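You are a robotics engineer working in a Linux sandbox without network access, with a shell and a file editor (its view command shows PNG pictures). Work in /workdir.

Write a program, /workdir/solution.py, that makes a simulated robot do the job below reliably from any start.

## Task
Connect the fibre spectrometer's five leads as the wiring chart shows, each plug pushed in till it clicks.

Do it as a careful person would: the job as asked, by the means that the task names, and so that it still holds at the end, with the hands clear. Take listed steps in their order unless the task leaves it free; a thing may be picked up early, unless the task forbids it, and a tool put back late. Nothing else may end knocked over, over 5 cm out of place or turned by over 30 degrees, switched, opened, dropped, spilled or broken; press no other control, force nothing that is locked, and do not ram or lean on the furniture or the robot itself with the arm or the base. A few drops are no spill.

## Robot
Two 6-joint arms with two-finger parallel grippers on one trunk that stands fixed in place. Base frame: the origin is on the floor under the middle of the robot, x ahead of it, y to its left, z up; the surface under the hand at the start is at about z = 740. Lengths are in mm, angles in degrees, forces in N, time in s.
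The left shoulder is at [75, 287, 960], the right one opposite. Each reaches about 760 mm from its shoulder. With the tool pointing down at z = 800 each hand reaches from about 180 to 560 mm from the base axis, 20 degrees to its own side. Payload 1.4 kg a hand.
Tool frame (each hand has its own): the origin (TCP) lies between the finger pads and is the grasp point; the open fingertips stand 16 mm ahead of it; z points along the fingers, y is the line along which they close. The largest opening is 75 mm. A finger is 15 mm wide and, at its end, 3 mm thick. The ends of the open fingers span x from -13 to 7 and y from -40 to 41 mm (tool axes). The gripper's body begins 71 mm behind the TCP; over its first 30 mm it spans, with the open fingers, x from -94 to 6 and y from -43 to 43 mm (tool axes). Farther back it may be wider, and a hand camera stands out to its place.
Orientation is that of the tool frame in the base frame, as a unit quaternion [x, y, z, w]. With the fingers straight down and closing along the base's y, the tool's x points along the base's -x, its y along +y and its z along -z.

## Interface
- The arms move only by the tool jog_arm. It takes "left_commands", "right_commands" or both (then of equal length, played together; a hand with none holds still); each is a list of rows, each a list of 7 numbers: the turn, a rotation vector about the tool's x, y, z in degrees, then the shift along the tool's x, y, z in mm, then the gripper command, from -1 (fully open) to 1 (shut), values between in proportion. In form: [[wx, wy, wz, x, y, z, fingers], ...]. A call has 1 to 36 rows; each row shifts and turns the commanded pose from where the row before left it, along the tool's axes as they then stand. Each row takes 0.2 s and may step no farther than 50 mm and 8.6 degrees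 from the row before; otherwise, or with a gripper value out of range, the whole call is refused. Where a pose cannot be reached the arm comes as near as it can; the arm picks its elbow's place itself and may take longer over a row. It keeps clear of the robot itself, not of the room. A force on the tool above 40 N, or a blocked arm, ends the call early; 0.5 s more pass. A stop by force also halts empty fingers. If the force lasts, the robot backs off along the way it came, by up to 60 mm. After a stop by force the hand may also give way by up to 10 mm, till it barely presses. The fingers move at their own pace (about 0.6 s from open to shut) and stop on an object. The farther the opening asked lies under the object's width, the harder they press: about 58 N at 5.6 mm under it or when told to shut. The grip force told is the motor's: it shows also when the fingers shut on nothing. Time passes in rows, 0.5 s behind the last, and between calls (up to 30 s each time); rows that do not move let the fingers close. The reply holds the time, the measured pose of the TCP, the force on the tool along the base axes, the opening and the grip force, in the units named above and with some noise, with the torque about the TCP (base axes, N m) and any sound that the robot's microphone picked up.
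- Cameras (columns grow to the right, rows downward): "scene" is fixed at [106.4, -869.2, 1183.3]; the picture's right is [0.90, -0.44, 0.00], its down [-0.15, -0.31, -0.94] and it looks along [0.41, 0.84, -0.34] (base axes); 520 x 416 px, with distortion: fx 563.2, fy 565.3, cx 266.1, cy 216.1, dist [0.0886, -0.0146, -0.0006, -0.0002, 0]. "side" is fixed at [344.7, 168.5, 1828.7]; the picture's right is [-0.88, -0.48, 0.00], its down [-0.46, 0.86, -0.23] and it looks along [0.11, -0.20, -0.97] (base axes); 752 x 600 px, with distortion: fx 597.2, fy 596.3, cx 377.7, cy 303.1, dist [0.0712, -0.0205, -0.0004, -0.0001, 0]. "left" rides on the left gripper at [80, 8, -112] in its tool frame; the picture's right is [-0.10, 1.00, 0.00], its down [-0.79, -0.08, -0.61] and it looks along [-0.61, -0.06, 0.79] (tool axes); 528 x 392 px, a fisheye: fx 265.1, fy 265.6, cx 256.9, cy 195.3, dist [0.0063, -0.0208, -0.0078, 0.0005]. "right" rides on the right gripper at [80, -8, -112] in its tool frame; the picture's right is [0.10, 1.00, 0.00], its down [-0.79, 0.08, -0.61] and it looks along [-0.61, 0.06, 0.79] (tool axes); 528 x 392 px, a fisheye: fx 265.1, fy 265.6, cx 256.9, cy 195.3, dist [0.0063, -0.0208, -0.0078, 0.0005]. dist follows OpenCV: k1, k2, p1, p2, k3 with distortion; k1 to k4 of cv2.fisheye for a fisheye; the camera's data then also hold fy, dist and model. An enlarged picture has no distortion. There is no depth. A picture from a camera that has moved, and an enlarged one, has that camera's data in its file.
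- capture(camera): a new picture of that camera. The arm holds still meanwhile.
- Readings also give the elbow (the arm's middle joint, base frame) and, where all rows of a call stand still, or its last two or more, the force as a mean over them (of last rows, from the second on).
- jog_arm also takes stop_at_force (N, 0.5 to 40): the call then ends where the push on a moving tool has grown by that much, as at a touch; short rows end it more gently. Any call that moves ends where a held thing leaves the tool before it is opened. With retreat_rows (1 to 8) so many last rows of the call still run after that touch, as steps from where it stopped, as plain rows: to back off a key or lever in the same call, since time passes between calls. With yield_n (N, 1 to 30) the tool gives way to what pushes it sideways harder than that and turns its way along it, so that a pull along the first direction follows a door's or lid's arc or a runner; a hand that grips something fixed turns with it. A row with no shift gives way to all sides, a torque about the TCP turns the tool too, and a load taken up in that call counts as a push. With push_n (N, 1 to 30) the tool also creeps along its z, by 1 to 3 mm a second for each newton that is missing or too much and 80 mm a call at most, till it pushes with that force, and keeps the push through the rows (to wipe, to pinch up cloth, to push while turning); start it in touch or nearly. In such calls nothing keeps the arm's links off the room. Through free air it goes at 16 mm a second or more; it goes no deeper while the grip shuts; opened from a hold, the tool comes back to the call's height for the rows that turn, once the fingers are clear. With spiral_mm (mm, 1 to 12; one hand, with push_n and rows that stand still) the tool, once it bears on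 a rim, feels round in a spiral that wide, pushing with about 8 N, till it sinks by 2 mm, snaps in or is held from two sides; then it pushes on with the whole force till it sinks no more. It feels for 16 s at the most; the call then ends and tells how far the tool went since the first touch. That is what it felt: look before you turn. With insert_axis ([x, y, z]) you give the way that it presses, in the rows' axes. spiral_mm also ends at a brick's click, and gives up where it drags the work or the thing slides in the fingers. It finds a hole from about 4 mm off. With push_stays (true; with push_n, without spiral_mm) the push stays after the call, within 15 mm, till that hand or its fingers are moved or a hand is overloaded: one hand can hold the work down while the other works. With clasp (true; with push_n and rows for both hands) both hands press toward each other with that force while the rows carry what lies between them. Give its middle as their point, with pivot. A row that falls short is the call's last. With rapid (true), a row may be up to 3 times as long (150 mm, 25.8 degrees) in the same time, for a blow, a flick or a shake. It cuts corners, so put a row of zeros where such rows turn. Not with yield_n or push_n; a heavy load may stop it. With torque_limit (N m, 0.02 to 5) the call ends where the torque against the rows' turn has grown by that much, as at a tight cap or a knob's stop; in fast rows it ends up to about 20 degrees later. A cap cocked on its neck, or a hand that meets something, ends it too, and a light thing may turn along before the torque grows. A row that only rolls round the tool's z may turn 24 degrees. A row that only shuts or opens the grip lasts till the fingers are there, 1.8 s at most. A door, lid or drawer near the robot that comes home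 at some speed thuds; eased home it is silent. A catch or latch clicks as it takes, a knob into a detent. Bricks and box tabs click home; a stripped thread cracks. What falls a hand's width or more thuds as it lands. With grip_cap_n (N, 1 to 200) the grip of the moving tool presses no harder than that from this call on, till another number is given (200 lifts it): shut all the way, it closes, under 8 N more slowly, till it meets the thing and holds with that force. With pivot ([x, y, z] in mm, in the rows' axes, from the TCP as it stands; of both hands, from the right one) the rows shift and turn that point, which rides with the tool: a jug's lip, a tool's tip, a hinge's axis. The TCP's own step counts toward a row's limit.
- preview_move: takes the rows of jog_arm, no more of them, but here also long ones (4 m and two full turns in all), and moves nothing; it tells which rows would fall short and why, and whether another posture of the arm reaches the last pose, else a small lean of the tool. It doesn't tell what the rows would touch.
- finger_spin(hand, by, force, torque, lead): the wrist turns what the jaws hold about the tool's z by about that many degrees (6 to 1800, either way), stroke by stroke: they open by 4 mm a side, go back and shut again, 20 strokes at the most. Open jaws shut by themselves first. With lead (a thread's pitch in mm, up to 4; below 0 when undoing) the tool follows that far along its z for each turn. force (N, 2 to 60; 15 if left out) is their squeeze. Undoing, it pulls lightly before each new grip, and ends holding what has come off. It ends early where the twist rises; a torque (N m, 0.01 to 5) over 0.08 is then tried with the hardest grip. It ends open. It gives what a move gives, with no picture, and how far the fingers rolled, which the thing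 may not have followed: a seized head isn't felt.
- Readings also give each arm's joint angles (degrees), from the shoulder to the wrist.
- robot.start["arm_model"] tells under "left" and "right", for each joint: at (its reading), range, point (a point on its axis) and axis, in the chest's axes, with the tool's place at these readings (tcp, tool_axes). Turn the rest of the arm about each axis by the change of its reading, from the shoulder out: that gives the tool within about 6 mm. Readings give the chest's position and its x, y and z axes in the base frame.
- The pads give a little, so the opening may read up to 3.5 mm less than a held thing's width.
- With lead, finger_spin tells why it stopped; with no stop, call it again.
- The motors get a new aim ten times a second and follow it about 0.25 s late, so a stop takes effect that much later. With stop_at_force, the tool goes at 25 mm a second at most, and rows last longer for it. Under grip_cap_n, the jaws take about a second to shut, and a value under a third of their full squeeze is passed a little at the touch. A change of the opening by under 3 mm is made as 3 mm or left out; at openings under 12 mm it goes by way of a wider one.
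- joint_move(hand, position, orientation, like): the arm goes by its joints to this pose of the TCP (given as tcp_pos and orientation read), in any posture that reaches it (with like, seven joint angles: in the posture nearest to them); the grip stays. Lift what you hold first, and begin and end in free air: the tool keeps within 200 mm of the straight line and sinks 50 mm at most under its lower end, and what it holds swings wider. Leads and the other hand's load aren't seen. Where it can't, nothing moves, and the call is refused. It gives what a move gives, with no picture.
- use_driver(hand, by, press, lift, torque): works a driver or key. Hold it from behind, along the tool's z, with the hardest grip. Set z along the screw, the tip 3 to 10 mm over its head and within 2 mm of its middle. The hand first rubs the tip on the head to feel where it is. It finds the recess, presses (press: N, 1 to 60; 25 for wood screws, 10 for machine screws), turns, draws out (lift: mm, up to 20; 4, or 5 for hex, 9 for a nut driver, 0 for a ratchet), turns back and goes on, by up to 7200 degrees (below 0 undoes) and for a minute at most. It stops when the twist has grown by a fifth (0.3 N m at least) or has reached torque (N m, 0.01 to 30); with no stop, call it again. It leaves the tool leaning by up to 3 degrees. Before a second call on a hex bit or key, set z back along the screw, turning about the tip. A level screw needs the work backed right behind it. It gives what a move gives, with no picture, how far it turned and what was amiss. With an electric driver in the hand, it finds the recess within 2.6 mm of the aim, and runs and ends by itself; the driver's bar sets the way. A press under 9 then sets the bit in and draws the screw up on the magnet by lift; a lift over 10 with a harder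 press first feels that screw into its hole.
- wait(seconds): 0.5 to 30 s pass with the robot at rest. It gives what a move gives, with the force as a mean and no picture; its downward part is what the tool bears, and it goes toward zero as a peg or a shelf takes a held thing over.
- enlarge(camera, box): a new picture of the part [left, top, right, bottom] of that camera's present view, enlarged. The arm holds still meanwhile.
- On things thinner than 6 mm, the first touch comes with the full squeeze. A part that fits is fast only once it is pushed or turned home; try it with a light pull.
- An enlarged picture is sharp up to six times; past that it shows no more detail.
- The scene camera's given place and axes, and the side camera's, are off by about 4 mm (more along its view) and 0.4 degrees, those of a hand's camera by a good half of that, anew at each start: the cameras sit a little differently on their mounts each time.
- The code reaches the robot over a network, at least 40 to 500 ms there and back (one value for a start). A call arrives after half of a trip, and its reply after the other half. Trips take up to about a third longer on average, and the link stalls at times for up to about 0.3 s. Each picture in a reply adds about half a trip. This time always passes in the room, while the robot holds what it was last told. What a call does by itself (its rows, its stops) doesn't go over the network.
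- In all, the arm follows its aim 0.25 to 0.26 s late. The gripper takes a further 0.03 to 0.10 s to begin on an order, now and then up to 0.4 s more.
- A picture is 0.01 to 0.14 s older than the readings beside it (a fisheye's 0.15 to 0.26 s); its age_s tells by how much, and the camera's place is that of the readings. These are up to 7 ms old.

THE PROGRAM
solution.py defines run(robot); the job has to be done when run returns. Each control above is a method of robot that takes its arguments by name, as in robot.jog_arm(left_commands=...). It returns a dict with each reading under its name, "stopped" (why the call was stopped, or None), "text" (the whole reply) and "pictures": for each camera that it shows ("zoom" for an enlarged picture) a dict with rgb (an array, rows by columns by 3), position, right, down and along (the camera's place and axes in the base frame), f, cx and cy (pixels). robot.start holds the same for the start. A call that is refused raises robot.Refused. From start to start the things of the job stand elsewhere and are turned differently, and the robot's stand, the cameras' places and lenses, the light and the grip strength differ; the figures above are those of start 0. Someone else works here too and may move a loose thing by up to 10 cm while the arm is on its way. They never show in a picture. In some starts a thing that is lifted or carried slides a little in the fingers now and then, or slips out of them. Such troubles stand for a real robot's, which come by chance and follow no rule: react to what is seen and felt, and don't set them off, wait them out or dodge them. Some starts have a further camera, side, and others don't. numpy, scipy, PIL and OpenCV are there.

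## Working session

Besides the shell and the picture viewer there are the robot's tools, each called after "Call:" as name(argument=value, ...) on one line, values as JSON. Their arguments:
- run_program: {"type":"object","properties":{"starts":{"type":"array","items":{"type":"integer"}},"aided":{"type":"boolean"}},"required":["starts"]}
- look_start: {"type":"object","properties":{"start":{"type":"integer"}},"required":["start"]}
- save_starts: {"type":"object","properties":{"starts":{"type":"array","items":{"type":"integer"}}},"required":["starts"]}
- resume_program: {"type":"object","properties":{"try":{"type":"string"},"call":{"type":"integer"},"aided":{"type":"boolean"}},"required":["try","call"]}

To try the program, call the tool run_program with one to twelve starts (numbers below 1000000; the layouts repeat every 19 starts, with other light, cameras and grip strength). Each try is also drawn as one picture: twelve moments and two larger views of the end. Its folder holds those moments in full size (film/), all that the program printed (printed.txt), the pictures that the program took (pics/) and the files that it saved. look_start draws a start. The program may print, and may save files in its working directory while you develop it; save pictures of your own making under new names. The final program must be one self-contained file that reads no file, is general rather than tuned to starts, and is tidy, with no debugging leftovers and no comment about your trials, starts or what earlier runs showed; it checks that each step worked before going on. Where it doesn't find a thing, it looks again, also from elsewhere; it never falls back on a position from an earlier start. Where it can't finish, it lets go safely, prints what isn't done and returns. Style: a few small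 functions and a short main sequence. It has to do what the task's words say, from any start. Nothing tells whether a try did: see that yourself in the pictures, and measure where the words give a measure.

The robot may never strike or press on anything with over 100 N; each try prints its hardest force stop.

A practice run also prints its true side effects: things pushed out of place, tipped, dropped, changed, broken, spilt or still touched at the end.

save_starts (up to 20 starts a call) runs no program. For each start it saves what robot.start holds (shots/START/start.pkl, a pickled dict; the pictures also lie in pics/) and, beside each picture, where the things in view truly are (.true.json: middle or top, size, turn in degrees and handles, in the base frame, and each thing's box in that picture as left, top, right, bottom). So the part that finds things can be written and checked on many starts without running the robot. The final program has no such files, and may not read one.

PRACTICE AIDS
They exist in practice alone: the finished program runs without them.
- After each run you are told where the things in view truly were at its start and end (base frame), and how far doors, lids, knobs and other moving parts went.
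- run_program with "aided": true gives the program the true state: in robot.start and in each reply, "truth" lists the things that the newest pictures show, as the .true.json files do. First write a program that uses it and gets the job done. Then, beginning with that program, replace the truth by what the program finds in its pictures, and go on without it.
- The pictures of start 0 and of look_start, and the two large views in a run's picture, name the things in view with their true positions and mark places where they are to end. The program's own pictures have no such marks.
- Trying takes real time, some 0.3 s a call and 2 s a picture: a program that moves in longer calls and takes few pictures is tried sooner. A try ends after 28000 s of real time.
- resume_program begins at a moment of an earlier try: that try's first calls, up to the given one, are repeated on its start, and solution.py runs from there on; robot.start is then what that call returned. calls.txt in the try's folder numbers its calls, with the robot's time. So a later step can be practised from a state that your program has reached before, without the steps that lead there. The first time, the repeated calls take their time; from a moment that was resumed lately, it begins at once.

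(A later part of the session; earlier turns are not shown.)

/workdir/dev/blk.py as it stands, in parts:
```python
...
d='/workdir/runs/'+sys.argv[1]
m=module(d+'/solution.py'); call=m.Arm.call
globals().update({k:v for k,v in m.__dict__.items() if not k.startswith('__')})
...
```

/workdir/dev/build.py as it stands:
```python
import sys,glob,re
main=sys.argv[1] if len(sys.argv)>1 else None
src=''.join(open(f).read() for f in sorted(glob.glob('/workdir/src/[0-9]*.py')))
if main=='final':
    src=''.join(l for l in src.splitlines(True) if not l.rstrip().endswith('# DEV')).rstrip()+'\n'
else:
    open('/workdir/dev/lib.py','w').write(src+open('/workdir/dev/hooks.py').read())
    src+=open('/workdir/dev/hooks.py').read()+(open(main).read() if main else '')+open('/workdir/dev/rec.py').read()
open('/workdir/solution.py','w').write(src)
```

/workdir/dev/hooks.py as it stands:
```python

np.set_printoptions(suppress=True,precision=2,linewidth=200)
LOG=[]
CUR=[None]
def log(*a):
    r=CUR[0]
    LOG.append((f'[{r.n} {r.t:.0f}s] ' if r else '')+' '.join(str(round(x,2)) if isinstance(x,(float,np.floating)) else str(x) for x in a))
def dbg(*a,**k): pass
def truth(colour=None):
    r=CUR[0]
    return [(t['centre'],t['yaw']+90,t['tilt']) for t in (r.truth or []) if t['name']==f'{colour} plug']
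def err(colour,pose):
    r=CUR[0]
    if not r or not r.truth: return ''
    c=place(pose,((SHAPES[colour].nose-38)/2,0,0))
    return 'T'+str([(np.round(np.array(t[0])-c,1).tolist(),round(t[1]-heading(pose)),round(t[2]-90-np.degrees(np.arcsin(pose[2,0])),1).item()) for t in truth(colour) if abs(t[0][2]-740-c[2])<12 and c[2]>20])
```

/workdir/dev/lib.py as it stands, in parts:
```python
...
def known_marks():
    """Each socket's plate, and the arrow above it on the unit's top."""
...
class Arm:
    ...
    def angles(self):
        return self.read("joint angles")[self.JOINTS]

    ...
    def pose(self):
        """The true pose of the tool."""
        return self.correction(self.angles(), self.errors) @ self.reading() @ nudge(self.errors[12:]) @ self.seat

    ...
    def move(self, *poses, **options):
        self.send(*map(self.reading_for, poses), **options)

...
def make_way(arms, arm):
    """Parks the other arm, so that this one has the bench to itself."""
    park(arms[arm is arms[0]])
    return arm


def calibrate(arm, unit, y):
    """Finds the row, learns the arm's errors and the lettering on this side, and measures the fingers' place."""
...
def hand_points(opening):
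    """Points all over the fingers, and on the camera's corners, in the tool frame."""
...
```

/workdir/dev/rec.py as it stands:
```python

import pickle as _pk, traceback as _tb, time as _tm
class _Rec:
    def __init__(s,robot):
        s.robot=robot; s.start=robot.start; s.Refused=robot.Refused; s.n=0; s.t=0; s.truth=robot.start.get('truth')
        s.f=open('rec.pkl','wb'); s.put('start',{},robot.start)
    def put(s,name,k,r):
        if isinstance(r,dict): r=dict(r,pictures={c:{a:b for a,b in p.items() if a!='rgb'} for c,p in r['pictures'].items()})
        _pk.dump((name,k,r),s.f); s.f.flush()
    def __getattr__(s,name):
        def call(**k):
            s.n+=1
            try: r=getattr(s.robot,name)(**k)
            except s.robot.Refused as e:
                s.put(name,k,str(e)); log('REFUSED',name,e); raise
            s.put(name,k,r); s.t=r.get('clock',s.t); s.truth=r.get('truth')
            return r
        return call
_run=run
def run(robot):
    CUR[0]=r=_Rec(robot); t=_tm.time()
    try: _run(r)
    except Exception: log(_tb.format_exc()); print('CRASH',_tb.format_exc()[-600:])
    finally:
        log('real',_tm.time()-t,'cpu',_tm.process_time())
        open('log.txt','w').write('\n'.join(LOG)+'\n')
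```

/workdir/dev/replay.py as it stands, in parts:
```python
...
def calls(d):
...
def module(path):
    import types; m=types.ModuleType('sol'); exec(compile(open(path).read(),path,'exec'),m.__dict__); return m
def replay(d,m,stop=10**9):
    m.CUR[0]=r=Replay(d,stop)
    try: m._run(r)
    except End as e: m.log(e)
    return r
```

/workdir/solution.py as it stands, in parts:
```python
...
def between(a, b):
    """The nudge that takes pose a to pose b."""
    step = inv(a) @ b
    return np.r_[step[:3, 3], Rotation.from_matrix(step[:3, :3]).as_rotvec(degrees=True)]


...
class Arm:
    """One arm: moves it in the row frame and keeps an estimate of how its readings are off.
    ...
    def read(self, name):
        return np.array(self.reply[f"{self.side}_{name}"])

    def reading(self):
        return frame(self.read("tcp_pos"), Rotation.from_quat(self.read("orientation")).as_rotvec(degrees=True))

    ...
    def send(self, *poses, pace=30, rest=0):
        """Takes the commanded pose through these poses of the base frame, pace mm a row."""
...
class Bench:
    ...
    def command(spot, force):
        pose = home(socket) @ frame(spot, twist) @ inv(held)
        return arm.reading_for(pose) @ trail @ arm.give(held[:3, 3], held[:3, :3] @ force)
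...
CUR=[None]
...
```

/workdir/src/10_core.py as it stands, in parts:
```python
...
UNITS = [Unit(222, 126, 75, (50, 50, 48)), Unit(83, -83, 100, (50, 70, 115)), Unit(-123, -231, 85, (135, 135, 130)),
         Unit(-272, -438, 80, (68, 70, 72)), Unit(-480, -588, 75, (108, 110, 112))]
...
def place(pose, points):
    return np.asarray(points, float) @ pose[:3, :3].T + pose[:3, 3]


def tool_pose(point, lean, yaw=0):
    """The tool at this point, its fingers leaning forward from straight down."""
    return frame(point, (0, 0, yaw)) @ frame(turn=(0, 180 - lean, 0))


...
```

```bash
cd /workdir && sed -n '30,62p;97,125p' runs/011_start27/log.txt | cut -c1-220 | sed 's/  */ /g'
```

```text
[83 102s] STEP right red [ -98.9 -561.96 5.93] 14.17 Grip(lean=40, back=0, skew=0) Socket(colour='red', name='mini computer DATA', y=-520)
[86 107s] close [ 0.81 0.41 0.51 -0.39 -0.39 0.19] 1.0 T[]
[90 113s] grasp [ 1.07 0.46 0.35 -0.08 -0.27 -0.03] 16.2 [-0.73 0.07 0.51]
[93 117s] hand [-0.04 0.26 -0.99 0.08 -0.15 0.13] 0.71 16.0 T[([504.0, 232.7, 742.8], -1, -0.3)]
[101 126s] F 0 [0. 0. 0.] [-7.49 0.72 -0.11 -0.04 0.28 0.24] [-2.22 0.43 0.12] T[([503.0, 234.3, 740.0], 0, -0.7)]
[103 128s] F 3 [1.89 0.21 0.06] [-7.02 0.73 -0.02 0.03 0.57 0.26] [-1.74 -0.14 -1.45] T[([503.5, 234.3, 739.9], 0, -0.4)]
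[105 130s] F 6 [ 5.52 0.14 -0.67] [-6.01 0.67 0.03 -0.01 0.49 -0.04] [-3.83 -0.32 -2.93] T[([503.5, 234.3, 739.8], 0, -0.5)]
[107 132s] F 9 [ 9.61 -0.02 -2.13] [-5. 0.66 -0.07 0.07 0.27 -0.08] [-7.53 -0.03 -1.97] T[([503.5, 234.3, 740.0], 0, -0.7)]
[109 135s] F 12 [13.34 -0.03 -3.11] [-4.88 0.65 -0.02 0.15 0.48 -0.09] [-7.08 0.25 -4.75] T[([503.4, 234.3, 739.9], 0, -0.5)]
[111 137s] F 15 [18.34 0.09 -5.12] [-3.91 0.59 -0.06 0.12 0.06 -0.13] [-11.11 -0.09 -6.92] T[([503.4, 234.4, 740.0], 0, -0.9)]
[113 139s] F 18 [23.29 0.05 -7.12] [-3.24 0.6 -0.03 -0.02 0.45 -0.14] [-15.47 -0.36 -9.09] T[([503.7, 234.4, 739.9], 0, -0.5)]
[115 142s] F 21 [27.55 -0.13 -9.12] [-1.59 0.59 -0.01 -0.01 0.18 -0.15] [-15.17 0.02 -9.76] T[([503.1, 234.4, 740.0], 0, -0.8)]
[116 144s] !! snap stopped in row 4 (right hand): the arm was blocked; the commanded pose is now the measured one
[117 145s] !! pop stopped in row 3 (right hand): the force on the tool passed its limit at 40 N (the readings are from after the stop); the commanded pose is now the measured one
[119 148s] FAILED stopped in row 3 (right hand): the force on the tool passed its limit at 40 N (the readings are from after the stop); the commanded pose is now the measured one
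[122 151s] seen black [ 15. -432.91] [ -0.44 -432.04 6.47 -3.36 -3.83 168.22] 0.39 T[]
[123 151s] seen black [ 11. -352.91] [ 10.38 -351.29 6.83 -0.22 0.77 71.11] 0.18 T[]
[124 151s] seen blue [ -67. -384.91] [ -52.18 -383.53 5.06 -0.95 -2.64 2.29] 1.0 T[]
[124 151s] STEP right blue [ -66.15 -384.1 4.42] 2.31 Grip(lean=40, back=0, skew=0) Socket(colour='blue', name='spectrometer FIBRE', y=-355)
[127 156s] close [-0.68 0.57 1.46 -0.42 -0.3 0.03] 0.97 T[]
[131 162s] grasp [ 0.34 -0.52 0.03 -0.12 -0.15 0.21] 12.0 [-0.21 0.19 1.02]
[134 166s] hand [ 0.57 0.32 -1.43 0.04 -0.8 0.07] 0.58 12.0 T[([504.1, 233.9, 743.1], 0, -0.9)]
[142 175s] F 0 [0. 0. 0.] [-10.42 0.37 0.26 0.19 0.17 -0.12] [-1.89 -0.31 0.53] T[([502.4, 234.6, 740.7], 0, -0.8)]
[144 177s] F 3 [ 2.06 -0.15 0.27] [-9.47 0.53 -0.14 0.22 0.65 0.26] [-0.41 0.27 -1.84] T[([502.5, 234.5, 741.0], 0, -1.4)]
[146 179s] F 6 [ 6.35 -0.02 -0.66] [-8.57 0.5 -0.04 0.3 0.66 0.21] [-4.43 0.07 -3.98] T[([502.6, 234.5, 740.9], 0, -1.3)]
[148 182s] F 9 [10.13 0.02 -2.65] [-4.88 0.53 -0.2 0.58 0.04 0.07] [-5.6 0.4 -4.23] T[([502.9, 234.5, 741.2], 0, -1.0)]
[150 184s] F 12 [14.84 0.22 -4.64] [-2.76 0.5 -0.2 -0.03 0.67 0.26] [-13.75 -1.1 -0.3 ] T[([502.8, 234.6, 741.1], 0, -1.3)]
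[152 186s] F 15 [16.96 -0.34 -4.79] [-2.55 0.49 -0.16 0.34 0.84 0.3 ] [-15.35 1.18 1.53] T[([502.5, 234.6, 741.0], 0, -1.2)]
[154 188s] F 18 [19.79 0.25 -4.03] [-2.47 0.48 -0.18 0.07 0.72 0.3 ] [-13.45 -0.43 -5.29] T[([502.5, 234.6, 741.0], 0, -1.3)]
[156 191s] F 21 [24.79 0.04 -6.03] [-1.11 0.5 -0.23 0.37 0.26 0.2 ] [-15.41 2.56 -5.12] T[([503.1, 234.5, 741.2], 0, -0.7)]
[157 193s] !! snap None
[158 193s] F 24 [29.79 1.32 -8.03] [ 2. 0.55 -0.32 0.44 -0.22 -0.17] [-21.8 -0.91 -6.71] T[([503.0, 234.4, 740.4], 0, -1.2)]
[159 197s] eased [-0.57 0.55 0.39]
[247 306s] STEP left orange [-134.92 59.97 6.41] 13.52 Grip(lean=40, back=0, skew=0) Socket(colour='orange', name='light source LIGHT', y=0)
[250 311s] close [ 3.44 0.04 -0.85 -1.16 -2.07 -0.43] 0.68 T[]
[254 317s] grasp [-0.21 0.5 0.08 0.06 0.06 0.05] 12.0 [-1.18 -0.06 1.15]
[257 322s] hand [-1.09 -0.44 0.41 -0.03 -1.61 -0.09] 0.47 12.0 T[([504.7, 236.1, 742.8], 0, -0.7)]
[265 330s] F 0 [0. 0. 0.] [-10.66 1.06 -0.34 0.24 0.26 0.09] [-1.47 0.66 0.77] T[([501.7, 235.0, 741.3], 1, -1.7)]
[267 332s] F 3 [2.27 0.33 0.39] [-9.14 -0.2 0.01 0.06 0.48 -0.28] [-3.18 -0.33 -1.69] T[([502.1, 235.1, 740.9], 0, -1.5)]
[269 335s] F 6 [ 5.18 0.17 -0.46] [-8.16 -0.36 -0.09 -0.1 0.67 -0.22] [-3.34 0.22 -5.71] T[([502.2, 235.3, 740.9], 0, -1.3)]
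[271 337s] F 9 [ 9.51 0.28 -2.46] [-6.61 -0.35 -0.26 -0.19 0.05 -0.3 ] [-4.78 0.35 -2.79] T[([501.6, 235.3, 741.2], 0, -0.9)]
[273 340s] F 12 [14.51 0.45 -3.85] [-4.22 -0.37 -0.27 0.07 0.18 -0.14] [-9.63 0.93 -7. ] T[([502.2, 235.3, 741.2], 0, -1.8)]
[275 342s] F 15 [18.69 0.92 -5.86] [-1.94 -0.4 -0.31 0.08 0.61 -0.02] [-13.46 0.53 -6.56] T[([501.9, 235.4, 741.2], 1, -1.4)]
[277 344s] F 18 [22.46 1.18 -7.86] [-1.24 -0.37 -0.33 -0.19 0.61 -0.17] [-20.34 0.18 2.6 ] T[([502.2, 235.3, 741.2], 0, -1.4)]
[279 346s] F 21 [24.29 1.27 -6.56] [-1.21 -0.36 -0.31 -0. 0.79 -0.18] [-16.21 -0.42 -6.84] T[([502.2, 235.3, 741.1], 0, -1.2)]
[280 349s] !! None stopped in row 4 (left hand): the arm was blocked; the commanded pose is now the measured one
[281 351s] !! None stopped in row 3 (left hand): the force on the tool passed its limit at 56 N (the readings are from after the stop); the commanded pose is now the measured one
[283 354s] FAILED stopped in row 3 (left hand): the force on the tool passed its limit at 56 N (the readings are from after the stop); the commanded pose is now the measured one
[286 356s] seen green [ -65. -130.49] [ -52.44 -129.57 5.56 -3.54 -1.28 3.98] 0.97 T[]
[286 356s] STEP left green [ -66.41 -130.56 5.28] 4.02 Grip(lean=40, back=0, skew=0) Socket(colour='green', name='light source SHUTTER', y=-55)
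[289 361s] close [ 0.61 0.19 0.49 -0.36 0.04 0.37] 0.96 T[]
[293 366s] grasp [ 0.86 -1.51 1.13 0.2 0.15 -0.17] 16.2 [-0.22 -0.37 0.66]
[296 371s] hand [ 0.05 -0.22 2.57 -0.12 -4.05 -0.06] 0.57 16.0 T[([505.2, 235.0, 739.9], 1, -3.2)]
[304 379s] F 0 [0. 0. 0.] [-10.55 -0.66 -0.09 0.04 -0.08 -0.16] [-2.03 0.74 0.44] T[([504.0, 234.6, 740.1], 0, -4.1)]
[306 382s] F 3 [1.99 0.37 0.22] [-9.83 -0.39 0.3 -0.02 0.05 -0.28] [-4.6 0.18 3.81] T[([503.3, 234.3, 739.7], 0, -4.0)]
[308 384s] F 6 [4.19 0.46 2.12] [-7.62 -0.21 1.97 0.18 0.06 -0.09] [-3.58 0.51 -4.01] T[([504.1, 235.2, 740.0], 0, -3.9)]
[310 386s] F 9 [8.39 0.71 0.12] [-5.53 -0.23 1.82 0.11 0.11 0.07] [-8.25 0.84 -2.32] T[([504.0, 235.2, 740.2], 1, -3.9)]
[312 388s] F 12 [11.77 1.14 -1.03] [-5.44 -0.22 1.86 0.09 0.65 -0. ] [-12.57 0.07 0.52] T[([503.9, 235.2, 740.0], 1, -4.3)]
[314 391s] F 15 [14.48 1.17 -0.77] [-5.36 -0.17 1.86 -0.03 0.68 -0.26] [-14.95 0.45 -0.56] T[([503.9, 235.1, 740.0], 0, -4.3)]
[316 393s] F 18 [17.51 1.4 -1.05] [-5.25 -0.16 1.82 -0. 0.41 -0.36] [-14. -0.1 -0.75] T[([503.7, 235.1, 740.1], 0, -4.6)]
[318 396s] F 21 [22.51 1.34 -1.43] [-5.09 -0.13 1.81 -0.02 0.39 -0.54] [-18.35 -0.25 -7.29] T[([503.6, 235.0, 740.1], 1, -4.6)]
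[319 398s] !! None stopped in row 4 (left hand): the arm was blocked; the commanded pose is now the measured one
```

```bash
cd /workdir/dev && python3 -c "
from replay import *
c=calls('/workdir/runs/011_start27')
for n in (115,116,117):
    name,k,r=c[n]; print(n,name); print(r['text']); print({a:b for a,b in r.items() if a not in ('text','truth','pictures')}.keys())
print(c[0][2]['arm_model']['left'])
"
```

```text
115 capture
taken
dict_keys(['stopped', 'taken', '_n'])
116 jog_arm
clock: 143.9
left_tcp_pos: [297.8, 480.6, 969.6]
left_orientation: [0.0, 0.976, 0.002, 0.217]
left_ft_force: [-0.5, -0.8, 0.6]
left_mean force: [-0.35, -0.15, 0.26]
left_wrist_torque: [-0.01, -0.02, 0.03]
left_finger_gap: 75.0
left_gripper_force: 0.1
left_joint angles: [-40.9, -4.9, 0.0, 112.0, 53.2, 74.0, -38.1]
left_elbow: [58.0, 297.9, 1223.1]
right_tcp_pos: [484.8, -285.7, 804.5]
right_orientation: [0.007, 0.929, 0.013, 0.37]
right_ft_force: [5.3, 0.5, -7.5]
right_mean force: [-13.48, -0.12, -18.34]
right_wrist_torque: [-0.05, 0.13, 0.0]
right_finger_gap: 16.0
right_gripper_force: 50.7
right_joint angles: [1.7, 24.1, 0.0, 129.2, -16.7, 90.1, 2.6]
right_elbow: [188.1, -296.1, 1200.9]
right joints allow a turn about the tool's z of: [120.0, -120.0]
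chest position: [0.2, -0.2, 960.0]
chest axes: [[1.0, 0.0, -0.0003], [0.0, 1.0, 0.0001], [0.0003, -0.0001, 1.0]]
heard: snap
stops so far: 1
stopped in row 4 (right hand): the arm was blocked; the commanded pose is now the measured one
dict_keys(['stopped', 'clock', 'left_tcp_pos', 'left_orientation', 'left_ft_force', 'left_mean force', 'left_wrist_torque', 'left_finger_gap', 'left_gripper_force', 'left_joint angles', 'left_elbow', 'right_tcp_pos', 'right_orientation', 'right_ft_force', 'right_mean force', 'right_wrist_torque', 'right_finger_gap', 'right_gripper_force', 'right_joint angles', 'right_elbow', "right joints allow a turn about the tool's z of", 'chest position', 'chest axes', 'heard', 'stops so far', 'stopped in row 4 (right hand)'])
117 jog_arm
clock: 145.4
left_tcp_pos: [297.6, 480.8, 969.7]
left_orientation: [-0.001, 0.976, 0.002, 0.217]
left_ft_force: [0.4, -0.5, 0.1]
left_wrist_torque: [0.0, 0.02, 0.02]
left_finger_gap: 75.0
left_gripper_force: 0.1
left_joint angles: [-41.0, -4.9, 0.0, 112.0, 53.3, 74.0, -38.1]
left_elbow: [58.0, 297.9, 1223.1]
right_tcp_pos: [475.7, -284.6, 803.3]
right_orientation: [0.007, 0.932, 0.013, 0.363]
right_ft_force: [-1.6, -0.4, 0.7]
right_wrist_torque: [-0.01, -0.03, -0.01]
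right_finger_gap: 16.0
right_gripper_force: 51.1
right_joint angles: [1.9, 23.0, 0.0, 130.7, -16.4, 90.2, 2.7]
right_elbow: [183.0, -295.9, 1203.1]
right joints allow a turn about the tool's z of: [120.0, -120.0]
chest position: [-0.0, -0.2, 960.0]
chest axes: [[1.0, 0.0, -0.0002], [0.0, 1.0, 0.0001], [0.0002, -0.0001, 1.0]]
heard: pop
stops so far: 2, the hardest at 40 N
stopped in row 3 (right hand): the force on the tool passed its limit at 40 N (the readings are from after the stop); the commanded pose is now the measured one
dict_keys(['stopped', 'clock', 'left_tcp_pos', 'left_orientation', 'left_ft_force', 'left_wrist_torque', 'left_finger_gap', 'left_gripper_force', 'left_joint angles', 'left_elbow', 'right_tcp_pos', 'right_orientation', 'right_ft_force', 'right_wrist_torque', 'right_finger_gap', 'right_gripper_force', 'right_joint angles', 'right_elbow', "right joints allow a turn about the tool's z of", 'chest position', 'chest axes', 'heard', 'stops so far', 'stopped in row 3 (right hand)'])
{'at': [10.61, 13.72, 0.0, 86.86, 79.38, 89.62, 10.37], 'range': [[-148.0, 173.0], [-88.0, 118.0], [0.0, 0.0], [2.0, 175.0], [-88.0, 88.0], [2.0, 178.0], [-118.0, 118.0]], 'point': [[60.0, 300.0, -40.9], [79.7, 296.3, 0.0], [79.7, 296.3, 0.0], [141.2, 284.8, 256.5], [388.8, 238.4, 270.4], [427.6, 231.1, 196.5], [388.8, 238.2, 161.1]], 'axis': [[0.0, 0.0, -1.0], [0.1841, 0.9829, 0.0], [0.0, 0.0, 0.0], [0.1841, 0.9829, 0.0], [0.1841, 0.9829, 0.0], [0.9829, -0.1841, 0.0006], [0.0006, 0.0067, 1.0]], 'slides': [False, False, False, False, False, False, False], 'tcp': [344.7, 237.5, 30.2], 'tool_axes': [[-1.0, 0.0041, 0.0006], [0.0041, 1.0, -0.0067], [-0.0006, -0.0067, -1.0]]}
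```

```bash
cd /workdir/dev && cat blk.py; cat > des.py <<'E'
from replay import *
d='/workdir/runs/'+sys.argv[1]
m=module(d+'/solution.py'); send=m.Arm.send
lo,hi=int(sys.argv[2]),int(sys.argv[3])
def s3(a,*p,**k):
    c0=a.command.copy(); r0=a.reading()
    try: send(a,*p,**k)
    finally:
        n=m.CUR[0].n
        if lo<=n<=hi: print(n,a.side,'cmdmove',m.between(c0,a.command),'moved',m.between(r0,a.reading()),'lead',m.between(a.reading(),a.command),a.read('ft_force'),bool(a.reply['stopped']))
m.Arm.send=s3; m.print=lambda *a:0; replay(d,m,hi+1)
E
python3 des.py 011_start27 276 290 | sed 's/  */ /g'
```

```text
from replay import *
d='/workdir/runs/'+sys.argv[1]
m=module(d+'/solution.py'); call=m.Arm.call
globals().update({k:v for k,v in m.__dict__.items() if not k.startswith('__')})
def c2(a,name,**k):
    r0=a.reading(); q=a.angles(); r=call(a,name,**k)
    if name=='jog_arm' and sys._getframe(2).f_code.co_name=='push_in':
        lead=between(r0,a.command)
        if norm(lead[:3])>float(sys.argv[2]) or r['stopped']:
            print(m.CUR[0].n,a.side[0],len(list(k.values())[0]),round(norm(lead[:3])),round(norm(lead[3:]),1),(a.inverse(a.command)-a.inverse(r0))[1:4],q[3],r[a.side+'_ft_force'],(r['stopped'] or '')[:40],r.get('heard'))
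    return r
m.Arm.call=c2; m.print=lambda *a:0; replay(d,m)
276 left cmdmove [-11.89 0.99 3.41 -0.22 -2.56 -0.4 ] moved [-0.83 0.87 1.12 0.36 -0.12 -0.01] lead [-80.89 1.88 0.36 -1.01 -17.23 -2.72] [-20.2 -0.8 -0.7] False
278 left cmdmove [-15.48 -0.35 0.98 -0.13 -3.15 -0.23] moved [-1.32 0.02 -0.35 -0.22 0.01 0.08] lead [-94.64 2.36 -2.94 -0.98 -20.38 -3.05] [-14.4 -0.9 -4.8] False
280 left cmdmove [ 95.09 1.54 -33.04 1.28 21.46 3.3 ] moved [ 5.93 -1.64 -0.78 0.27 1.08 0.29] lead [-0. 0. -0. -0. -0. -0.] [ 1.9 -1.5 -4.7] True
281 left cmdmove [-0.25 -2.59 -1.14 -0.24 -1.95 -0.07] moved [-0.25 -2.59 -1.14 -0.24 -1.95 -0.07] lead [ 0. -0. 0. 0. 0. 0.] [ 0.1 0.7 -6.9] True
282 left cmdmove [ 0. -0. 0. 0. 0. 0.] moved [ 0.2 -0.62 0.31 0. 0. 0. ] lead [-0.2 0.62 -0.31 0. 0. 0. ] [-2.1 0. 1.2] False
283 left cmdmove [-26.87 1.81 -71.86 0.02 0.01 -0.02] moved [-27.21 2.26 -71.49 0.11 0.1 -0.04] lead [ 0.14 0.17 -0.68 -0.09 -0.09 0.02] [ 0.5 -0.1 -0.7] False
284 left cmdmove [ 3.23 -130.39 -109.66 3.48 30.32 -0.35] moved [ 3.68 -128.99 -111.03 3.7 29.88 -0.3 ] lead [-0.54 -1.35 0.83 -0.28 0.35 -0.14] [-2.2 0.9 -0.5] False
287 left cmdmove [ -3.4 -1.69 154.71 -4.41 -30.28 -3.38] moved [ -3.61 -3.52 154.6 -4.36 -29.84 -3.49] lead [ 0.95 1.25 0.65 -0.34 -0.12 0.15] [-1. -0.4 0. ] False
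290 left cmdmove [-0.01 1.18 20.25 -0.58 0.04 -0.1 ] moved [ 0.86 2.51 21.38 -0.7 -0.13 -0.24] lead [ 0.05 0.04 -0.49 -0.22 0.05 0.29] [-0.9 0.5 1. ] False
```

```bash
cd /workdir/dev && cat > des.py <<'E'
from replay import *
d='/workdir/runs/'+sys.argv[1]
m=module(d+'/solution.py'); send=m.Arm.send
def s3(a,*p,**k):
    c0=a.command.copy(); r0=a.reading(); who=sys._getframe(1).f_code.co_name
    try: send(a,*p,**k)
    finally:
        n=m.CUR[0].n; lead=m.between(a.reading(),a.command)
        if a.reply['stopped'] or (who!='push_in' and m.norm(lead)>5): print(n,who,a.side,'moved',m.between(r0,a.reading()),'lead',lead,a.read('ft_force'),(a.reply['stopped'] or '')[25:80])
m.Arm.send=s3; m.print=lambda *a:0; replay(d,m)
E
python3 des.py 011_start27 | sed 's/  */ /g' | head -50; python3 blk.py 011_start27 88 | sed 's/  */ /g' | cut -c1-130
```

```text
116 push_in right moved [ 4.6 0.36 1.24 -0.18 1.24 -0.16] lead [ 0. 0. 0. 0. 0. -0.] [ 5.3 0.5 -7.5] and): the arm was blocked; the commanded pose is now th
117 move right moved [ 7.46 1.03 -5.36 0.01 0.87 0.01] lead [ 0. 0. 0. -0. -0. -0.] [-1.6 -0.4 0.7] and): the force on the tool passed its limit at 40 N (t
118 set_fingers right moved [-5.54 0.81 0.91 -0.02 -1.49 -0.01] lead [ 5.52 -0.81 -1.05 0.02 1.49 0.01] [-0.3 -0.9 0.1] 
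125 move right moved [ 6.66 -12.27 148.94 -1.59 -29.64 -2.52] lead [ 7.59 -1.35 -2.11 0.04 1.98 -0.08] [-0.4 0.6 0.2] 
128 trim right moved [ 6.91 -0.29 14.67 -0.16 1.87 -0.36] lead [ 8.28 -1.55 -2.24 0.1 1.86 -0.16] [-1.1 0.8 0.6] 
129 trim right moved [ 1.97 -1.89 12.72 0.15 0.04 0.07] lead [ 7.23 -0.93 -2.26 0.07 1.67 -0.31] [-1.7 -0.5 0.5] 
130 trim right moved [-1.31 -0.7 6.99 -0.02 -0.39 -0.38] lead [ 7.56 -0.16 -2.43 0.09 1.83 -0.08] [-0.5 0.2 1.3] 
131 set_fingers right moved [-1.07 0.67 0.51 0. -0.11 -0. ] lead [ 8.63 -0.82 -2.95 0.09 1.94 -0.08] [-0.4 1.4 0.7] 
132 move right moved [-20.43 3.21 -51.93 0.02 -1.48 -0.31] lead [ 4.52 0.22 -3.01 -0.1 1.57 0.39] [-0.5 0.4 -0.7] 
133 move right moved [ 9.24 31.38 -4.36 1.19 34.7 3.36] lead [ 7.72 -0.13 2.98 -0.07 2.14 0.38] [-0.3 0.5 0.5] 
135 move right moved [-51.2 -2.44 20.62 -0.78 -33.82 -0.09] lead [ 7.63 -0.75 -0.8 0.33 1.81 -0.29] [-1.3 -0.6 0. ] 
138 trim right moved [ 1.41 0.87 5.11 0.45 1.64 -0.49] lead [ 7.55 -1.39 -1.09 0.19 1.92 -0.08] [-0.8 -0.7 0.4] 
139 trim right moved [-4.46 -1.48 3.87 0.04 -0. 0.11] lead [ 7.36 -0.79 -1.22 0.04 2. 0.01] [-1.5 -0.3 -0.5] 
140 trim right moved [-4.6 -0. 2.51 0.14 -0.05 0.07] lead [ 7.94 -0.35 -0.49 -0.23 2.11 0. ] [-0.4 -0.7 0.2] 
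162 move right moved [-12.82 1.3 5.83 1.43 33.89 0.77] lead [ 5.35 -0.54 3.84 0.03 1.85 0.01] [-2.4 -0.3 -0.1] 
238 set_fingers left moved [-0.05 0.11 -0.08 -0.04 -0.11 -0.11] lead [-8.09 -0.37 1.78 0.13 -1.46 -0.35] [-1.2 0.7 0. ] 
280 push_in left moved [ 5.93 -1.64 -0.78 0.27 1.08 0.29] lead [-0. 0. -0. -0. -0. -0.] [ 1.9 -1.5 -4.7] nd): the arm was blocked; the commanded pose is now the
281 move left moved [-0.25 -2.59 -1.14 -0.24 -1.95 -0.07] lead [ 0. -0. 0. 0. 0. 0.] [ 0.1 0.7 -6.9] nd): the force on the tool passed its limit at 56 N (th
319 push_in left moved [ 6.33 -1.56 -0.55 0.5 1.43 0.22] lead [ 0. 0. 0. -0. 0. -0.] [ 1.2 -2.2 -3.3] nd): the arm was blocked; the commanded pose is now the
320 move left moved [ 0.55 -4.19 -2.46 -0.9 -4.68 -0.6 ] lead [ 0. 0. 0. 0. 0. -0.] [ 1.7 -0.7 -7.5] nd): the force on the tool passed its limit at 55 N (th
369 move right moved [ 65.64 -13.74 127.44 -4.73 -29.74 -10.02] lead [ 5.26 1.68 -4.37 -0.52 1.78 -0.13] [-0.4 0.3 1.2] 
372 trim right moved [ 5.24 3.53 15.22 -0.42 1.86 -0.35] lead [ 4.35 1.47 -3.87 -0.72 1.8 0.08] [-1.7 -0.8 1.7] 
373 trim right moved [-0.12 -0.97 12.65 -0.35 0.21 0.4 ] lead [ 4.17 1.69 -3.38 -0.52 1.61 -0.09] [0. 0.4 1.2] 
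374 trim right moved [-0. -0.04 7.58 0.18 -0.23 -0.21] lead [ 4.25 1.64 -3.7 -0.49 1.64 -0.03] [-0.7 0.2 0.8] 
375 set_fingers right moved [-0.58 -0.05 0.55 -0.05 -0.27 0.13] lead [ 4.82 1.68 -4.27 -0.43 1.91 -0.15] [-1. -0.1 2. ] 
376 move right moved [-19.23 0.09 -49.55 0.74 -1.56 -0.01] lead [ 2.04 1.84 -4.72 -0.73 1.56 0. ] [ 0.6 0.6 -1.4] 
377 move right moved [-35.63 54.32 44.95 3.87 35.1 10.66] lead [ 6.45 3.1 -1.27 -0.25 1.97 -0.23] [-0.1 -0.4 -0.3] 
379 move right moved [-55.02 -0.63 18.76 -0.63 -34.3 -0.62] lead [ 6.98 1.76 -3.44 -0.16 1.76 -0.27] [0.5 0.4 0.5] 
382 trim right moved [ 0.49 2.01 1.92 -0.13 1.76 -0.39] lead [ 7.06 2.48 -2.89 -0.09 1.76 -0.19] [-2.2 -0.9 0.6] 
383 trim right moved [-4.02 1.97 4.64 0.04 -0.15 0.11] lead [ 6.67 1.03 -2.93 -0.03 1.88 -0.24] [-2.3 -0.7 0.8] 
384 trim right moved [-4.28 -1.45 2.88 0.04 -0. 0.11] lead [ 6.85 0.85 -2.46 0. 2. -0.4 ] [-0.8 0.3 -0.9] 
404 move right moved [-13.75 -0.27 7.24 1.31 34.27 1.15] lead [ 4.58 2.56 2.28 -0.23 1.88 -0.39] [-1.3 0.1 -0.6] 
410 move right moved [-25.24 -13.99 152.26 -7.21 -29.74 -16.11] lead [ 4.79 4.4 -3.46 -0.61 1.54 0.04] [-0.6 0. 0.4] 
413 trim right moved [ 4.96 3.77 14.87 -0.64 1.41 -0.16] lead [ 4.67 4.64 -3.68 -0.87 1.55 0.32] [-1.6 0. 1.4] 
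414 trim right moved [ 1.22 0.44 12.29 -0.51 0.13 0.33] lead [ 4.06 4.37 -3.33 -0.62 1.43 0.3 ] [0. 0.2 0.8] 
415 trim right moved [-0.29 0.58 7.21 0.4 -0.28 -0.04] lead [ 4.07 3.37 -3.33 -0.77 1.59 0.32] [-1.5 -0.2 0.4] 
416 set_fingers right moved [-1.05 -0.6 0.31 0.05 -0.15 0.08] lead [ 5.11 3.96 -3.66 -0.82 1.75 0.23] [-0.7 -0.3 0.2] 
417 move right moved [-19.92 -3.47 -52.08 0.83 -1.35 -0.29] lead [ 2.74 3.7 -2.41 -0.71 1.36 0.19] [-0.2 0.8 -2.5] 
418 move right moved [ 31.19 24.29 -22.65 6.15 34.44 16.41] lead [ 6.04 1.82 0.06 -0.1 2.01 -0.07] [-0.8 -0.1 0.3] 
420 move right moved [-52.19 -1.14 19.14 -0.57 -34.96 -0.76] lead [ 5.97 2.38 -2.76 0.01 1.8 -0.31] [-0.8 0.4 0.2] 
423 trim right moved [-0.8 2.86 3.11 0.25 1.6 -0.33] lead [ 6.22 2.67 -2.47 -0.31 1.92 -0.29] [-1.3 0. 0.2] 
424 trim right moved [-3.6 0.11 3.9 -0. -0. -0. ] lead [ 5.76 2.72 -1.9 -0.63 2.05 -0.28] [-1.5 -0.9 1.1] 
425 trim right moved [-3.96 -0.18 4.1 -0.4 0.37 -0.08] lead [ 5.68 2.88 -1.89 -0.53 1.82 -0.19] [-1.8 0.1 0.8] 
447 move right moved [-12.07 -1.2 11.04 1.29 36.48 0.93] lead [ 3.27 2.68 2.61 -0.39 1.99 -0.42] [-1.7 -0.1 0.5] 
450 move right moved [ 90.17 243.49 -75.79 -2.56 -2.74 0.21] lead [ 4.78 1.79 -0.53 -0.02 1.7 -0.09] [-0.9 -0.1 0.7] 
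454 move right moved [ 0.15 -13.91 146.33 -0.85 -19.88 -1.25] lead [ 7.4 2. -1.74 -0.11 1.75 -0.25] [ 1.1 -0.7 1. ] 
457 trim right moved [ 7.5 3.37 17.59 0.34 1.35 -0.53] lead [ 7.65 1.79 -2.84 -0.5 1.96 -0.02] [-1.4 -2.5 0.6] 
458 trim right moved [-0.23 -2.23 12.03 -0.42 0.21 0.61] lead [ 8.28 2.57 -3.06 -0.42 1.92 -0.38] [-1.7 -0.6 1.5] 
459 trim right moved [ 0.39 -0.27 6.7 -0.09 0.01 -0.33] lead [ 8.5 2.98 -3.04 -0.23 1.84 -0.41] [-1.1 -0.7 -0.1] 
460 set_fingers right moved [0.25 0.55 0.6 0. 0. 0. ] lead [ 8.25 2.42 -3.64 -0.23 1.84 -0.41] [0.4 0.3 0.2] 
112 r 4 89 18.6 [ -0.52 -1.89 -16.23] -18.3 [-15.6, 0.1, -7.2] None
114 r 4 101 22.0 [ -0.67 -1.35 -19.92] -17.6 [-15.0, 1.3, -10.8] None
116 r 4 118 25.4 [ -0.62 -2.15 -22.59] -18.1 [5.3, 0.5, -7.5] stopped in row 4 (right hand): the arm w snap
157 r 5 98 22.1 [ -0.22 -2. -18.55] -7.6 [-21.5, -0.4, -7.0] snap
235 l 4 89 18.2 [ 0.06 -2.79 -15.46] -11.7 [-23.7, 2.8, 0.3] snap
278 l 4 96 20.6 [ -0.59 -1.83 -18.04] -8.8 [-14.4, -0.9, -4.8] None
280 l 4 112 24.6 [ -0.71 -1.52 -22.22] -8.5 [1.9, -1.5, -4.7] stopped in row 4 (left hand): the arm wa None
317 l 5 99 21.9 [ -0.85 -1.37 -19.17] -1.0 [-17.5, -0.8, -7.4] None
319 l 4 110 24.7 [ -0.8 -1.51 -21.82] -1.2 [1.2, -2.2, -3.3] stopped in row 4 (left hand): the arm wa None
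442 r 4 104 21.7 [ -0.59 -2.48 -18.63] -19.4 [-12.1, 0.5, -14.5] snap
502 r 5 95 21.8 [ -0.8 -1.72 -17.22] 1.1 [-22.9, 2.2, -6.7] None
504 r 4 105 24.4 [ -0.67 -1.62 -19.99] 1.1 [0.3, 2.5, 0.0] stopped in row 4 (right hand): the arm w None
594 l 5 113 24.8 [ -0.14 -2.12 -22.38] -14.0 [4.4, -1.1, -5.5] stopped in row 5 (left hand): the arm wa None
706 l 5 93 20.7 [ -0.13 -1.34 -19.13] -21.6 [-18.7, 1.4, -6.0] None
708 l 4 101 22.8 [ -0.01 -1.25 -21.43] -21.8 [-23.0, 0.7, -3.7] None
710 l 3 110 24.9 [ -0.08 -1.23 -23.48] -21.9 [4.2, -1.7, -5.0] stopped in row 3 (left hand): the arm wa None
763 l 4 93 20.4 [ 0.01 -1.6 -18.71] -11.5 [-18.7, 1.0, -2.0] None
765 l 4 104 23.0 [ -0.1 -1.73 -20.95] -11.5 [-22.6, 0.9, -3.0] None
767 l 4 114 25.3 [ -0.13 -1.73 -23.34] -11.4 [1.7, -1.3, -1.9] stopped in row 4 (left hand): the arm wa None
805 l 4 90 21.7 [ -1.26 1.03 -21.3 ] -13.6 [-15.9, -0.5, -3.1] None
807 l 5 109 25.7 [ -1.45 0.55 -24.7 ] -14.2 [-17.4, -0.1, -4.4] None
809 l 4 125 29.1 [ -1.52 0.33 -27.79] -14.7 [-10.5, 0.5, 3.5] None
811 l 6 163 37.3 [ -2.67 0.31 -34.97] -13.2 [-10.1, 0.5, -5.4] None
823 l 3 110 24.9 [ 0.29 -1.42 -23.69] -15.2 [-5.7, -0.4, 4.7] None
825 l 4 120 27.7 [ -1.13 -0.23 -26.31] -14.7 [-4.8, 0.2, 2.2] None
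827 l 4 130 30.4 [ -1.47 0.35 -29.25] -14.2 [-2.8, 0.3, -5.1] None
829 l 4 145 33.3 [ -1.34 -0.4 -31.48] -14.6 [-5.4, 0.4, -4.1] None
831 l 4 159 36.4 [ -1.56 -0.68 -34.16] -14.4 [-10.4, 0.5, -4.3] None
833 l 4 169 38.4 [ -1.67 -0.99 -35.78] -14.7 [-17.3, 1.3, 2.0] None
835 l 4 178 41.2 [ -2.4 0.02 -38.75] -13.5 [-17.6, 0.7, 2.9] None
837 l 4 196 45.1 [ -3.07 0.23 -42.25] -13.5 [-15.5, -1.3, -5.6] None
839 l 4 210 48.6 [ -3.19 0.26 -45.61] -13.5 [-19.1, -1.1, -5.0] None
841 l 4 224 51.8 [ -3.46 0.04 -48.4 ] -14.0 [2.8, -1.2, -5.4] stopped in row 4 (left hand): the arm wa None
879 l 4 93 21.3 [ -0.51 -0.57 -20.06] -24.6 [-19.3, -0.2, -3.5] None
881 l 4 103 23.5 [ -0.36 -0.8 -22.25] -25.0 [-20.0, 1.1, -5.9] None
883 l 4 116 26.5 [ -0.38 -1.05 -24.95] -25.1 [4.7, -1.3, -5.3] stopped in row 4 (left hand): the arm wa None
```

```bash
cd /workdir/dev && python3 -c "
from replay import *
c=calls('/workdir/runs/011_start27')
import collections,re
K=collections.Counter()
for n,(name,k,r) in enumerate(c):
    for l in r['text'].splitlines():
        if not re.match('left_|right_|clock|chest|taken|heard|stops so|(left|right) joints allow',l): K[re.sub(r'[\d.]+','N',l)]+=1; 
        if not re.match('left_|right_|clock|chest|taken|heard|stop|(left|right) joints allow',l) and 790<n<830: print(n,l)
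for k,v in K.items(): print(v,k)
"; python3 des.py 011_start27 | sed 's/  */ /g' | awk '$1>760 && $1<850' | head -30;  sed -n '303,316p' ../runs/011_start27/log.txt | cut -c1-220 | sed 's/  */ /g'
```

```text
816 6.10 times; it has an f, cx and cy of its own
819 2.85 times; it has an f, cx and cy of its own
122 N times; it has an f, cx and cy of its own
2 stopped in row N (right hand): the arm was blocked; the commanded pose is now the measured one
2 stopped in row N (right hand): the force on the tool passed its limit at N N (the readings are from after the stop); the commanded pose is now the measured one
7 stopped in row N (left hand): the arm was blocked; the commanded pose is now the measured one
9 stopped in row N (left hand): the force on the tool passed its limit at N N (the readings are from after the stop); the commanded pose is now the measured one
1 right hand out of reach, approached as far as the arm can: row N (row N: the arm can't take that pose from this posture; short by N mm and N degrees)
1 left hand out of reach, approached as far as the arm can: row N (row N: joint N at its end (N is at the shoulder); short by N mm and N degrees)
767 push_in left moved [ 6.06 -1.24 -0.66 0.41 1.69 0.25] lead [-0. -0. 0. 0. 0. 0.] [ 1.7 -1.3 -1.9] nd): the arm was blocked; the commanded pose is now the
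768 move left moved [-0.71 -4.26 -5.65 -1.19 -3.72 -0.13] lead [ 0. -0. 0. -0. -0. 0.] [-7.8 -0.8 -0.5] nd): the force on the tool passed its limit at 66 N (th
774 move left moved [117.97 304.37 -76.72 -1.48 -4.76 -0.03] lead [ 6.15 -2.88 -0.93 -0.42 -1.39 0.11] [-2.4 -1.3 0.2] 
814 move left moved [ 98.27 2.99 -53.17 0.64 17.63 3.15] lead [-70.32 -4.05 16.34 -0.62 -17.62 -3.16] [ 7.6 -0.1 -0.3] 
815 move left moved [-17.48 -4.46 -33.35 4.08 25.57 -1.75] lead [-77.22 -4.04 -32.43 0.53 -24.4 -2.46] [0.2 1. 0.4] 
817 move left moved [-48.86 3.39 22.05 -2.81 -34.99 0.01] lead [-100.16 1.49 2.66 -1.96 -25.14 -3.2 ] [-0.9 0. 0.2] 
820 trim left moved [-103.06 4.25 8.6 -2.4 -24.6 -3.26] lead [-104.42 0.01 0.66 -1.63 -25.26 -3.41] [0. 0.1 0.9] 
821 trim left moved [-7.58 -1.92 6.14 0.32 -0.12 -0.12] lead [-105.58 0.59 -3.3 -1.54 -25.12 -3.37] [-2.3 -0.7 0.9] 
822 trim left moved [-5.12 0.17 0.95 0.1 -0.11 -0.04] lead [-105.45 1.33 -4.75 -1.54 -24.89 -3.26] [-1.5 -0.4 0.1] 
841 push_in left moved [ 6.64 -1.62 -0.52 0.37 1.69 0.13] lead [ 0. -0. 0. 0. -0. 0.] [ 2.8 -1.2 -5.4] nd): the arm was blocked; the commanded pose is now the
842 move left moved [-0.62 -3.37 -2.21 -0.31 -2.56 -0.17] lead [ 0. 0. 0. 0. -0. 0.] [ 0.9 0.6 -7. ] nd): the force on the tool passed its limit at 65 N (th
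[784 1024s] hand [-0.31 -0.11 0.23 0.07 0.9 0.04] 0.48 12.3 T[([506.3, 234.4, 740.5], 0, 0.4)]
[792 1033s] F 0 [0. 0. 0.] [-11.57 -0.11 0.24 0.08 0.44 -0.2 ] [-1.82 -0.29 0.17] T[([504.6, 235.1, 739.7], 0, -0.6), ([516.6, 85.1, 739.7], 0, 0.4)]
[794 1036s] F 3 [ 2.09 -0.14 0.09] [-10.09 0.03 0.04 0.05 0.2 -0.14] [-3.06 0.37 1.2 ] T[([504.1, 234.9, 739.9], 0, 0.2), ([515.1, 84.9, 739.9], 0, 0.2)]
[796 1038s] F 6 [5.06 0.04 0.68] [-9.87 0.04 0.27 -0.04 0.55 -0.19] [-3. -0.19 -3.91] T[([504.9, 234.9, 739.6], 0, -0.4), ([514.9, 84.9, 739.6], 0, 0.6)]
[798 1040s] F 9 [ 9.56 -0.05 -1.27] [-8.24 -0. 0.18 -0.13 0.23 -0.02] [-5.64 0.92 -2.63] T[([504.2, 235.0, 739.8], 0, 0.2), ([513.2, 85.0, 739.8], 0, 0.2)]
[800 1042s] F 12 [14.24 0.41 -2.58] [-5.67 0. 0.12 -0.2 0.05 0. ] [-9.42 0.5 -4.22] T[([504.7, 235.0, 739.9], 0, 0.1), ([510.7, 85.0, 739.9], 0, 0.1)]
[802 1045s] F 15 [18.53 0.66 -4.58] [-4.06 -0. 0.18 -0.11 0.6 -0.06] [-17.64 1.04 0.67] T[([504.1, 235.0, 739.7], 0, -0.4), ([509.1, 85.0, 739.7], 0, 0.6)]
[804 1047s] F 18 [20.21 1.18 -4.25] [-3.98 0.01 0.28 0.14 0.83 -0.1 ] [-14.96 0.15 -4.66] T[([504.0, 235.0, 740.5], 0, -0.2), ([509.0, 85.0, 739.5], 0, 0.8)]
[806 1049s] F 21 [24.73 1.25 -6.25] [-3.65 0.01 0.25 -0.05 0.61 -0.06] [-15.52 -0.27 -2.28] T[([504.6, 235.0, 739.6], 0, -0.4), ([508.6, 85.0, 739.6], 0, 0.6)]
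[808 1052s] F 24 [29.73 1.11 -7.39] [-2.73 0.01 0.29 -0.04 0.88 -0.09] [-19.46 0.38 -6. ] T[([504.7, 235.0, 739.5], 0, -0.1), ([507.7, 85.0, 739.5], 0, 0.9)]
[810 1055s] F 27 [34.73 1.3 -9.39] [-2.73 0.01 0.27 -0.16 0.8 -0.1 ] [-10.14 -0.31 4.51] T[([504.7, 235.0, 739.6], 0, -0.2), ([507.7, 85.0, 739.6], 0, 0.8)]
[812 1058s] F 30 [39.73 1.15 -7.39] [-2.7 0.05 0.31 -0.18 0.92 -0.26] [-9.11 0.23 -4.6 ] T[([504.7, 234.9, 740.5], 0, -0.1), ([507.7, 84.9, 739.5], 0, 0.9)]
[813 1062s] eased [ 1.59 -0.14 3.46]
[816 1068s] hand [ 0.29 -0.05 -0.13 -0.01 -0.34 0.01] 0.46 12.0 T[([509.0, 234.7, 739.3], -4, 0.8), ([691.0, 68.7, 729.3], -1, 59.8)]
```

```bash
cd /workdir && tail -1 runs/011_start27/log.txt; cat > dev/x_cam.py <<'E'

def run(robot):
    marks=known_marks()
    arms=[Arm(robot,s,marks) for s in ('left','right')]
    a=arms[0]; calibrate(make_way(arms,a),UNITS[1],180)
    for lean,z0,z1 in ((72,72,30),(60,48,16)):
        a.opening=20
        a.move(tool_pose((-30,330,120),lean),tool_pose((-30,330,z0+8),lean),rest=2)
        for z in range(z0,z1,-3):
            a.move(tool_pose((-30,330,z),lean),rest=3)
            p=a.pose(); log('cam',lean,z,between(tool_pose((-30,330,z),lean),p)[3:],p[:3,3],a.read('mean force'),a.read('wrist_torque'),a.angles(),place(p,hand_points(20))[:,2].min())
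            if norm(a.read('mean force'))>14: break
        a.move(tool_pose((-30,330,120),lean))
E
python3 dev/build.py dev/x_cam.py; cd dev; python3 -c "
from replay import *
c=calls('/workdir/runs/011_start27')
T={}
for n,(name,k,r) in enumerate(c):
    for t in r.get('truth') or []:
        if 'plug' in t['name'] and t['centre'][2]>770 and n>660: T[t['name'],round(t['centre'][1]/20)]=(n,t['centre'],t['yaw'],t['tilt'])
nose=dict(black=10,orange=14,green=13,blue=14,red=9)
for k,v in T.items(): print(k,v,v[1][0]-(nose[k[0].split()[0]]-38)/2)
"
```

```text
[887 1163s] real 2541.79 cpu 79.84
('black plug', 20) (887, [490.0, 394.0, 780.0], -89.0, 91) 504.0
('black plug', 14) (887, [490.0, 290.0, 780.0], -89.0, 91) 504.0
('orange plug', 12) (887, [490.0, 235.0, 780.0], -90.0, 89) 502.0
('orange plug', 4) (887, [493.0, 85.0, 780.0], -90.0, 90) 505.0
('green plug', 9) (887, [492.0, 180.0, 780.0], -89.0, 90) 504.5
('green plug', -3) (887, [492.0, -65.0, 780.0], -90.0, 89) 504.5
('blue plug', 2) (887, [491.0, 31.0, 780.0], -90.0, 90) 503.0
('blue plug', -6) (887, [493.0, -120.0, 780.0], -90.0, 90) 505.0
('red plug', -9) (887, [490.0, -175.0, 780.0], -90.0, 90) 504.5
('red plug', -14) (887, [489.0, -285.0, 780.0], -90.0, 90) 503.5
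('orange plug', 13) (816, [311.0, 251.0, 790.0], -93.0, 31) 323.0
```

Call:
run_program(starts=[8])

```text
start 8: the program ran to its end; ended at 60 s after 46 calls; force stops 0; side effects: none; picture: runs/012_start8/film.png
truly, at the start (base frame, mm): power lead middle [332.0, 455.0, 743.0]; black plug middle [455.0, 423.0, 746.0], turned -127.0 degrees; black plug middle [397.0, 346.0, 746.0], turned -127.0 degrees; fibre lead middle [266.0, 220.0, 743.0]; orange plug middle [372.0, 295.0, 746.0], turned -77.0 degrees; orange plug middle [394.0, 202.0, 746.0], turned -77.0 degrees; shutter lead middle [324.0, 48.0, 743.0]; green plug middle [439.0, 105.0, 746.0], turned -86.0 degrees; green plug middle [446.0, 9.0, 746.0], turned -86.0 degrees; fibre lead middle [318.0, -106.0, 743.0]; blue plug middle [435.0, -53.0, 746.0], turned -87.0 degrees; blue plug middle [440.0, -149.0, 746.0], turned -87.0 degrees; data lead middle [280.0, -310.0, 743.0]; red plug middle [381.0, -234.0, 746.0], turned -76.0 degrees; red plug middle [405.0, -327.0, 746.0], turned -76.0 degrees
truly, at the end (base frame, mm): power lead middle [332.0, 455.0, 743.0]; black plug middle [455.0, 423.0, 746.0], turned -127.0 degrees; black plug middle [397.0, 346.0, 746.0], turned -127.0 degrees; fibre lead middle [266.0, 220.0, 743.0]; orange plug middle [372.0, 295.0, 746.0], turned -77.0 degrees; orange plug middle [394.0, 202.0, 746.0], turned -77.0 degrees; shutter lead middle [324.0, 48.0, 743.0]; green plug middle [439.0, 105.0, 746.0], turned -86.0 degrees; green plug middle [446.0, 9.0, 746.0], turned -86.0 degrees; fibre lead middle [318.0, -106.0, 743.0]; blue plug middle [435.0, -53.0, 746.0], turned -87.0 degrees; blue plug middle [440.0, -149.0, 746.0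], turned -87.0 degrees; data lead middle [280.0, -310.0, 743.0]; red plug middle [381.0, -234.0, 746.0], turned -76.0 degrees; red plug middle [405.0, -327.0, 746.0], turned -76.0 degrees; ticket box middle [805.0, 590.0, 770.0], turned -86.0 degrees
```

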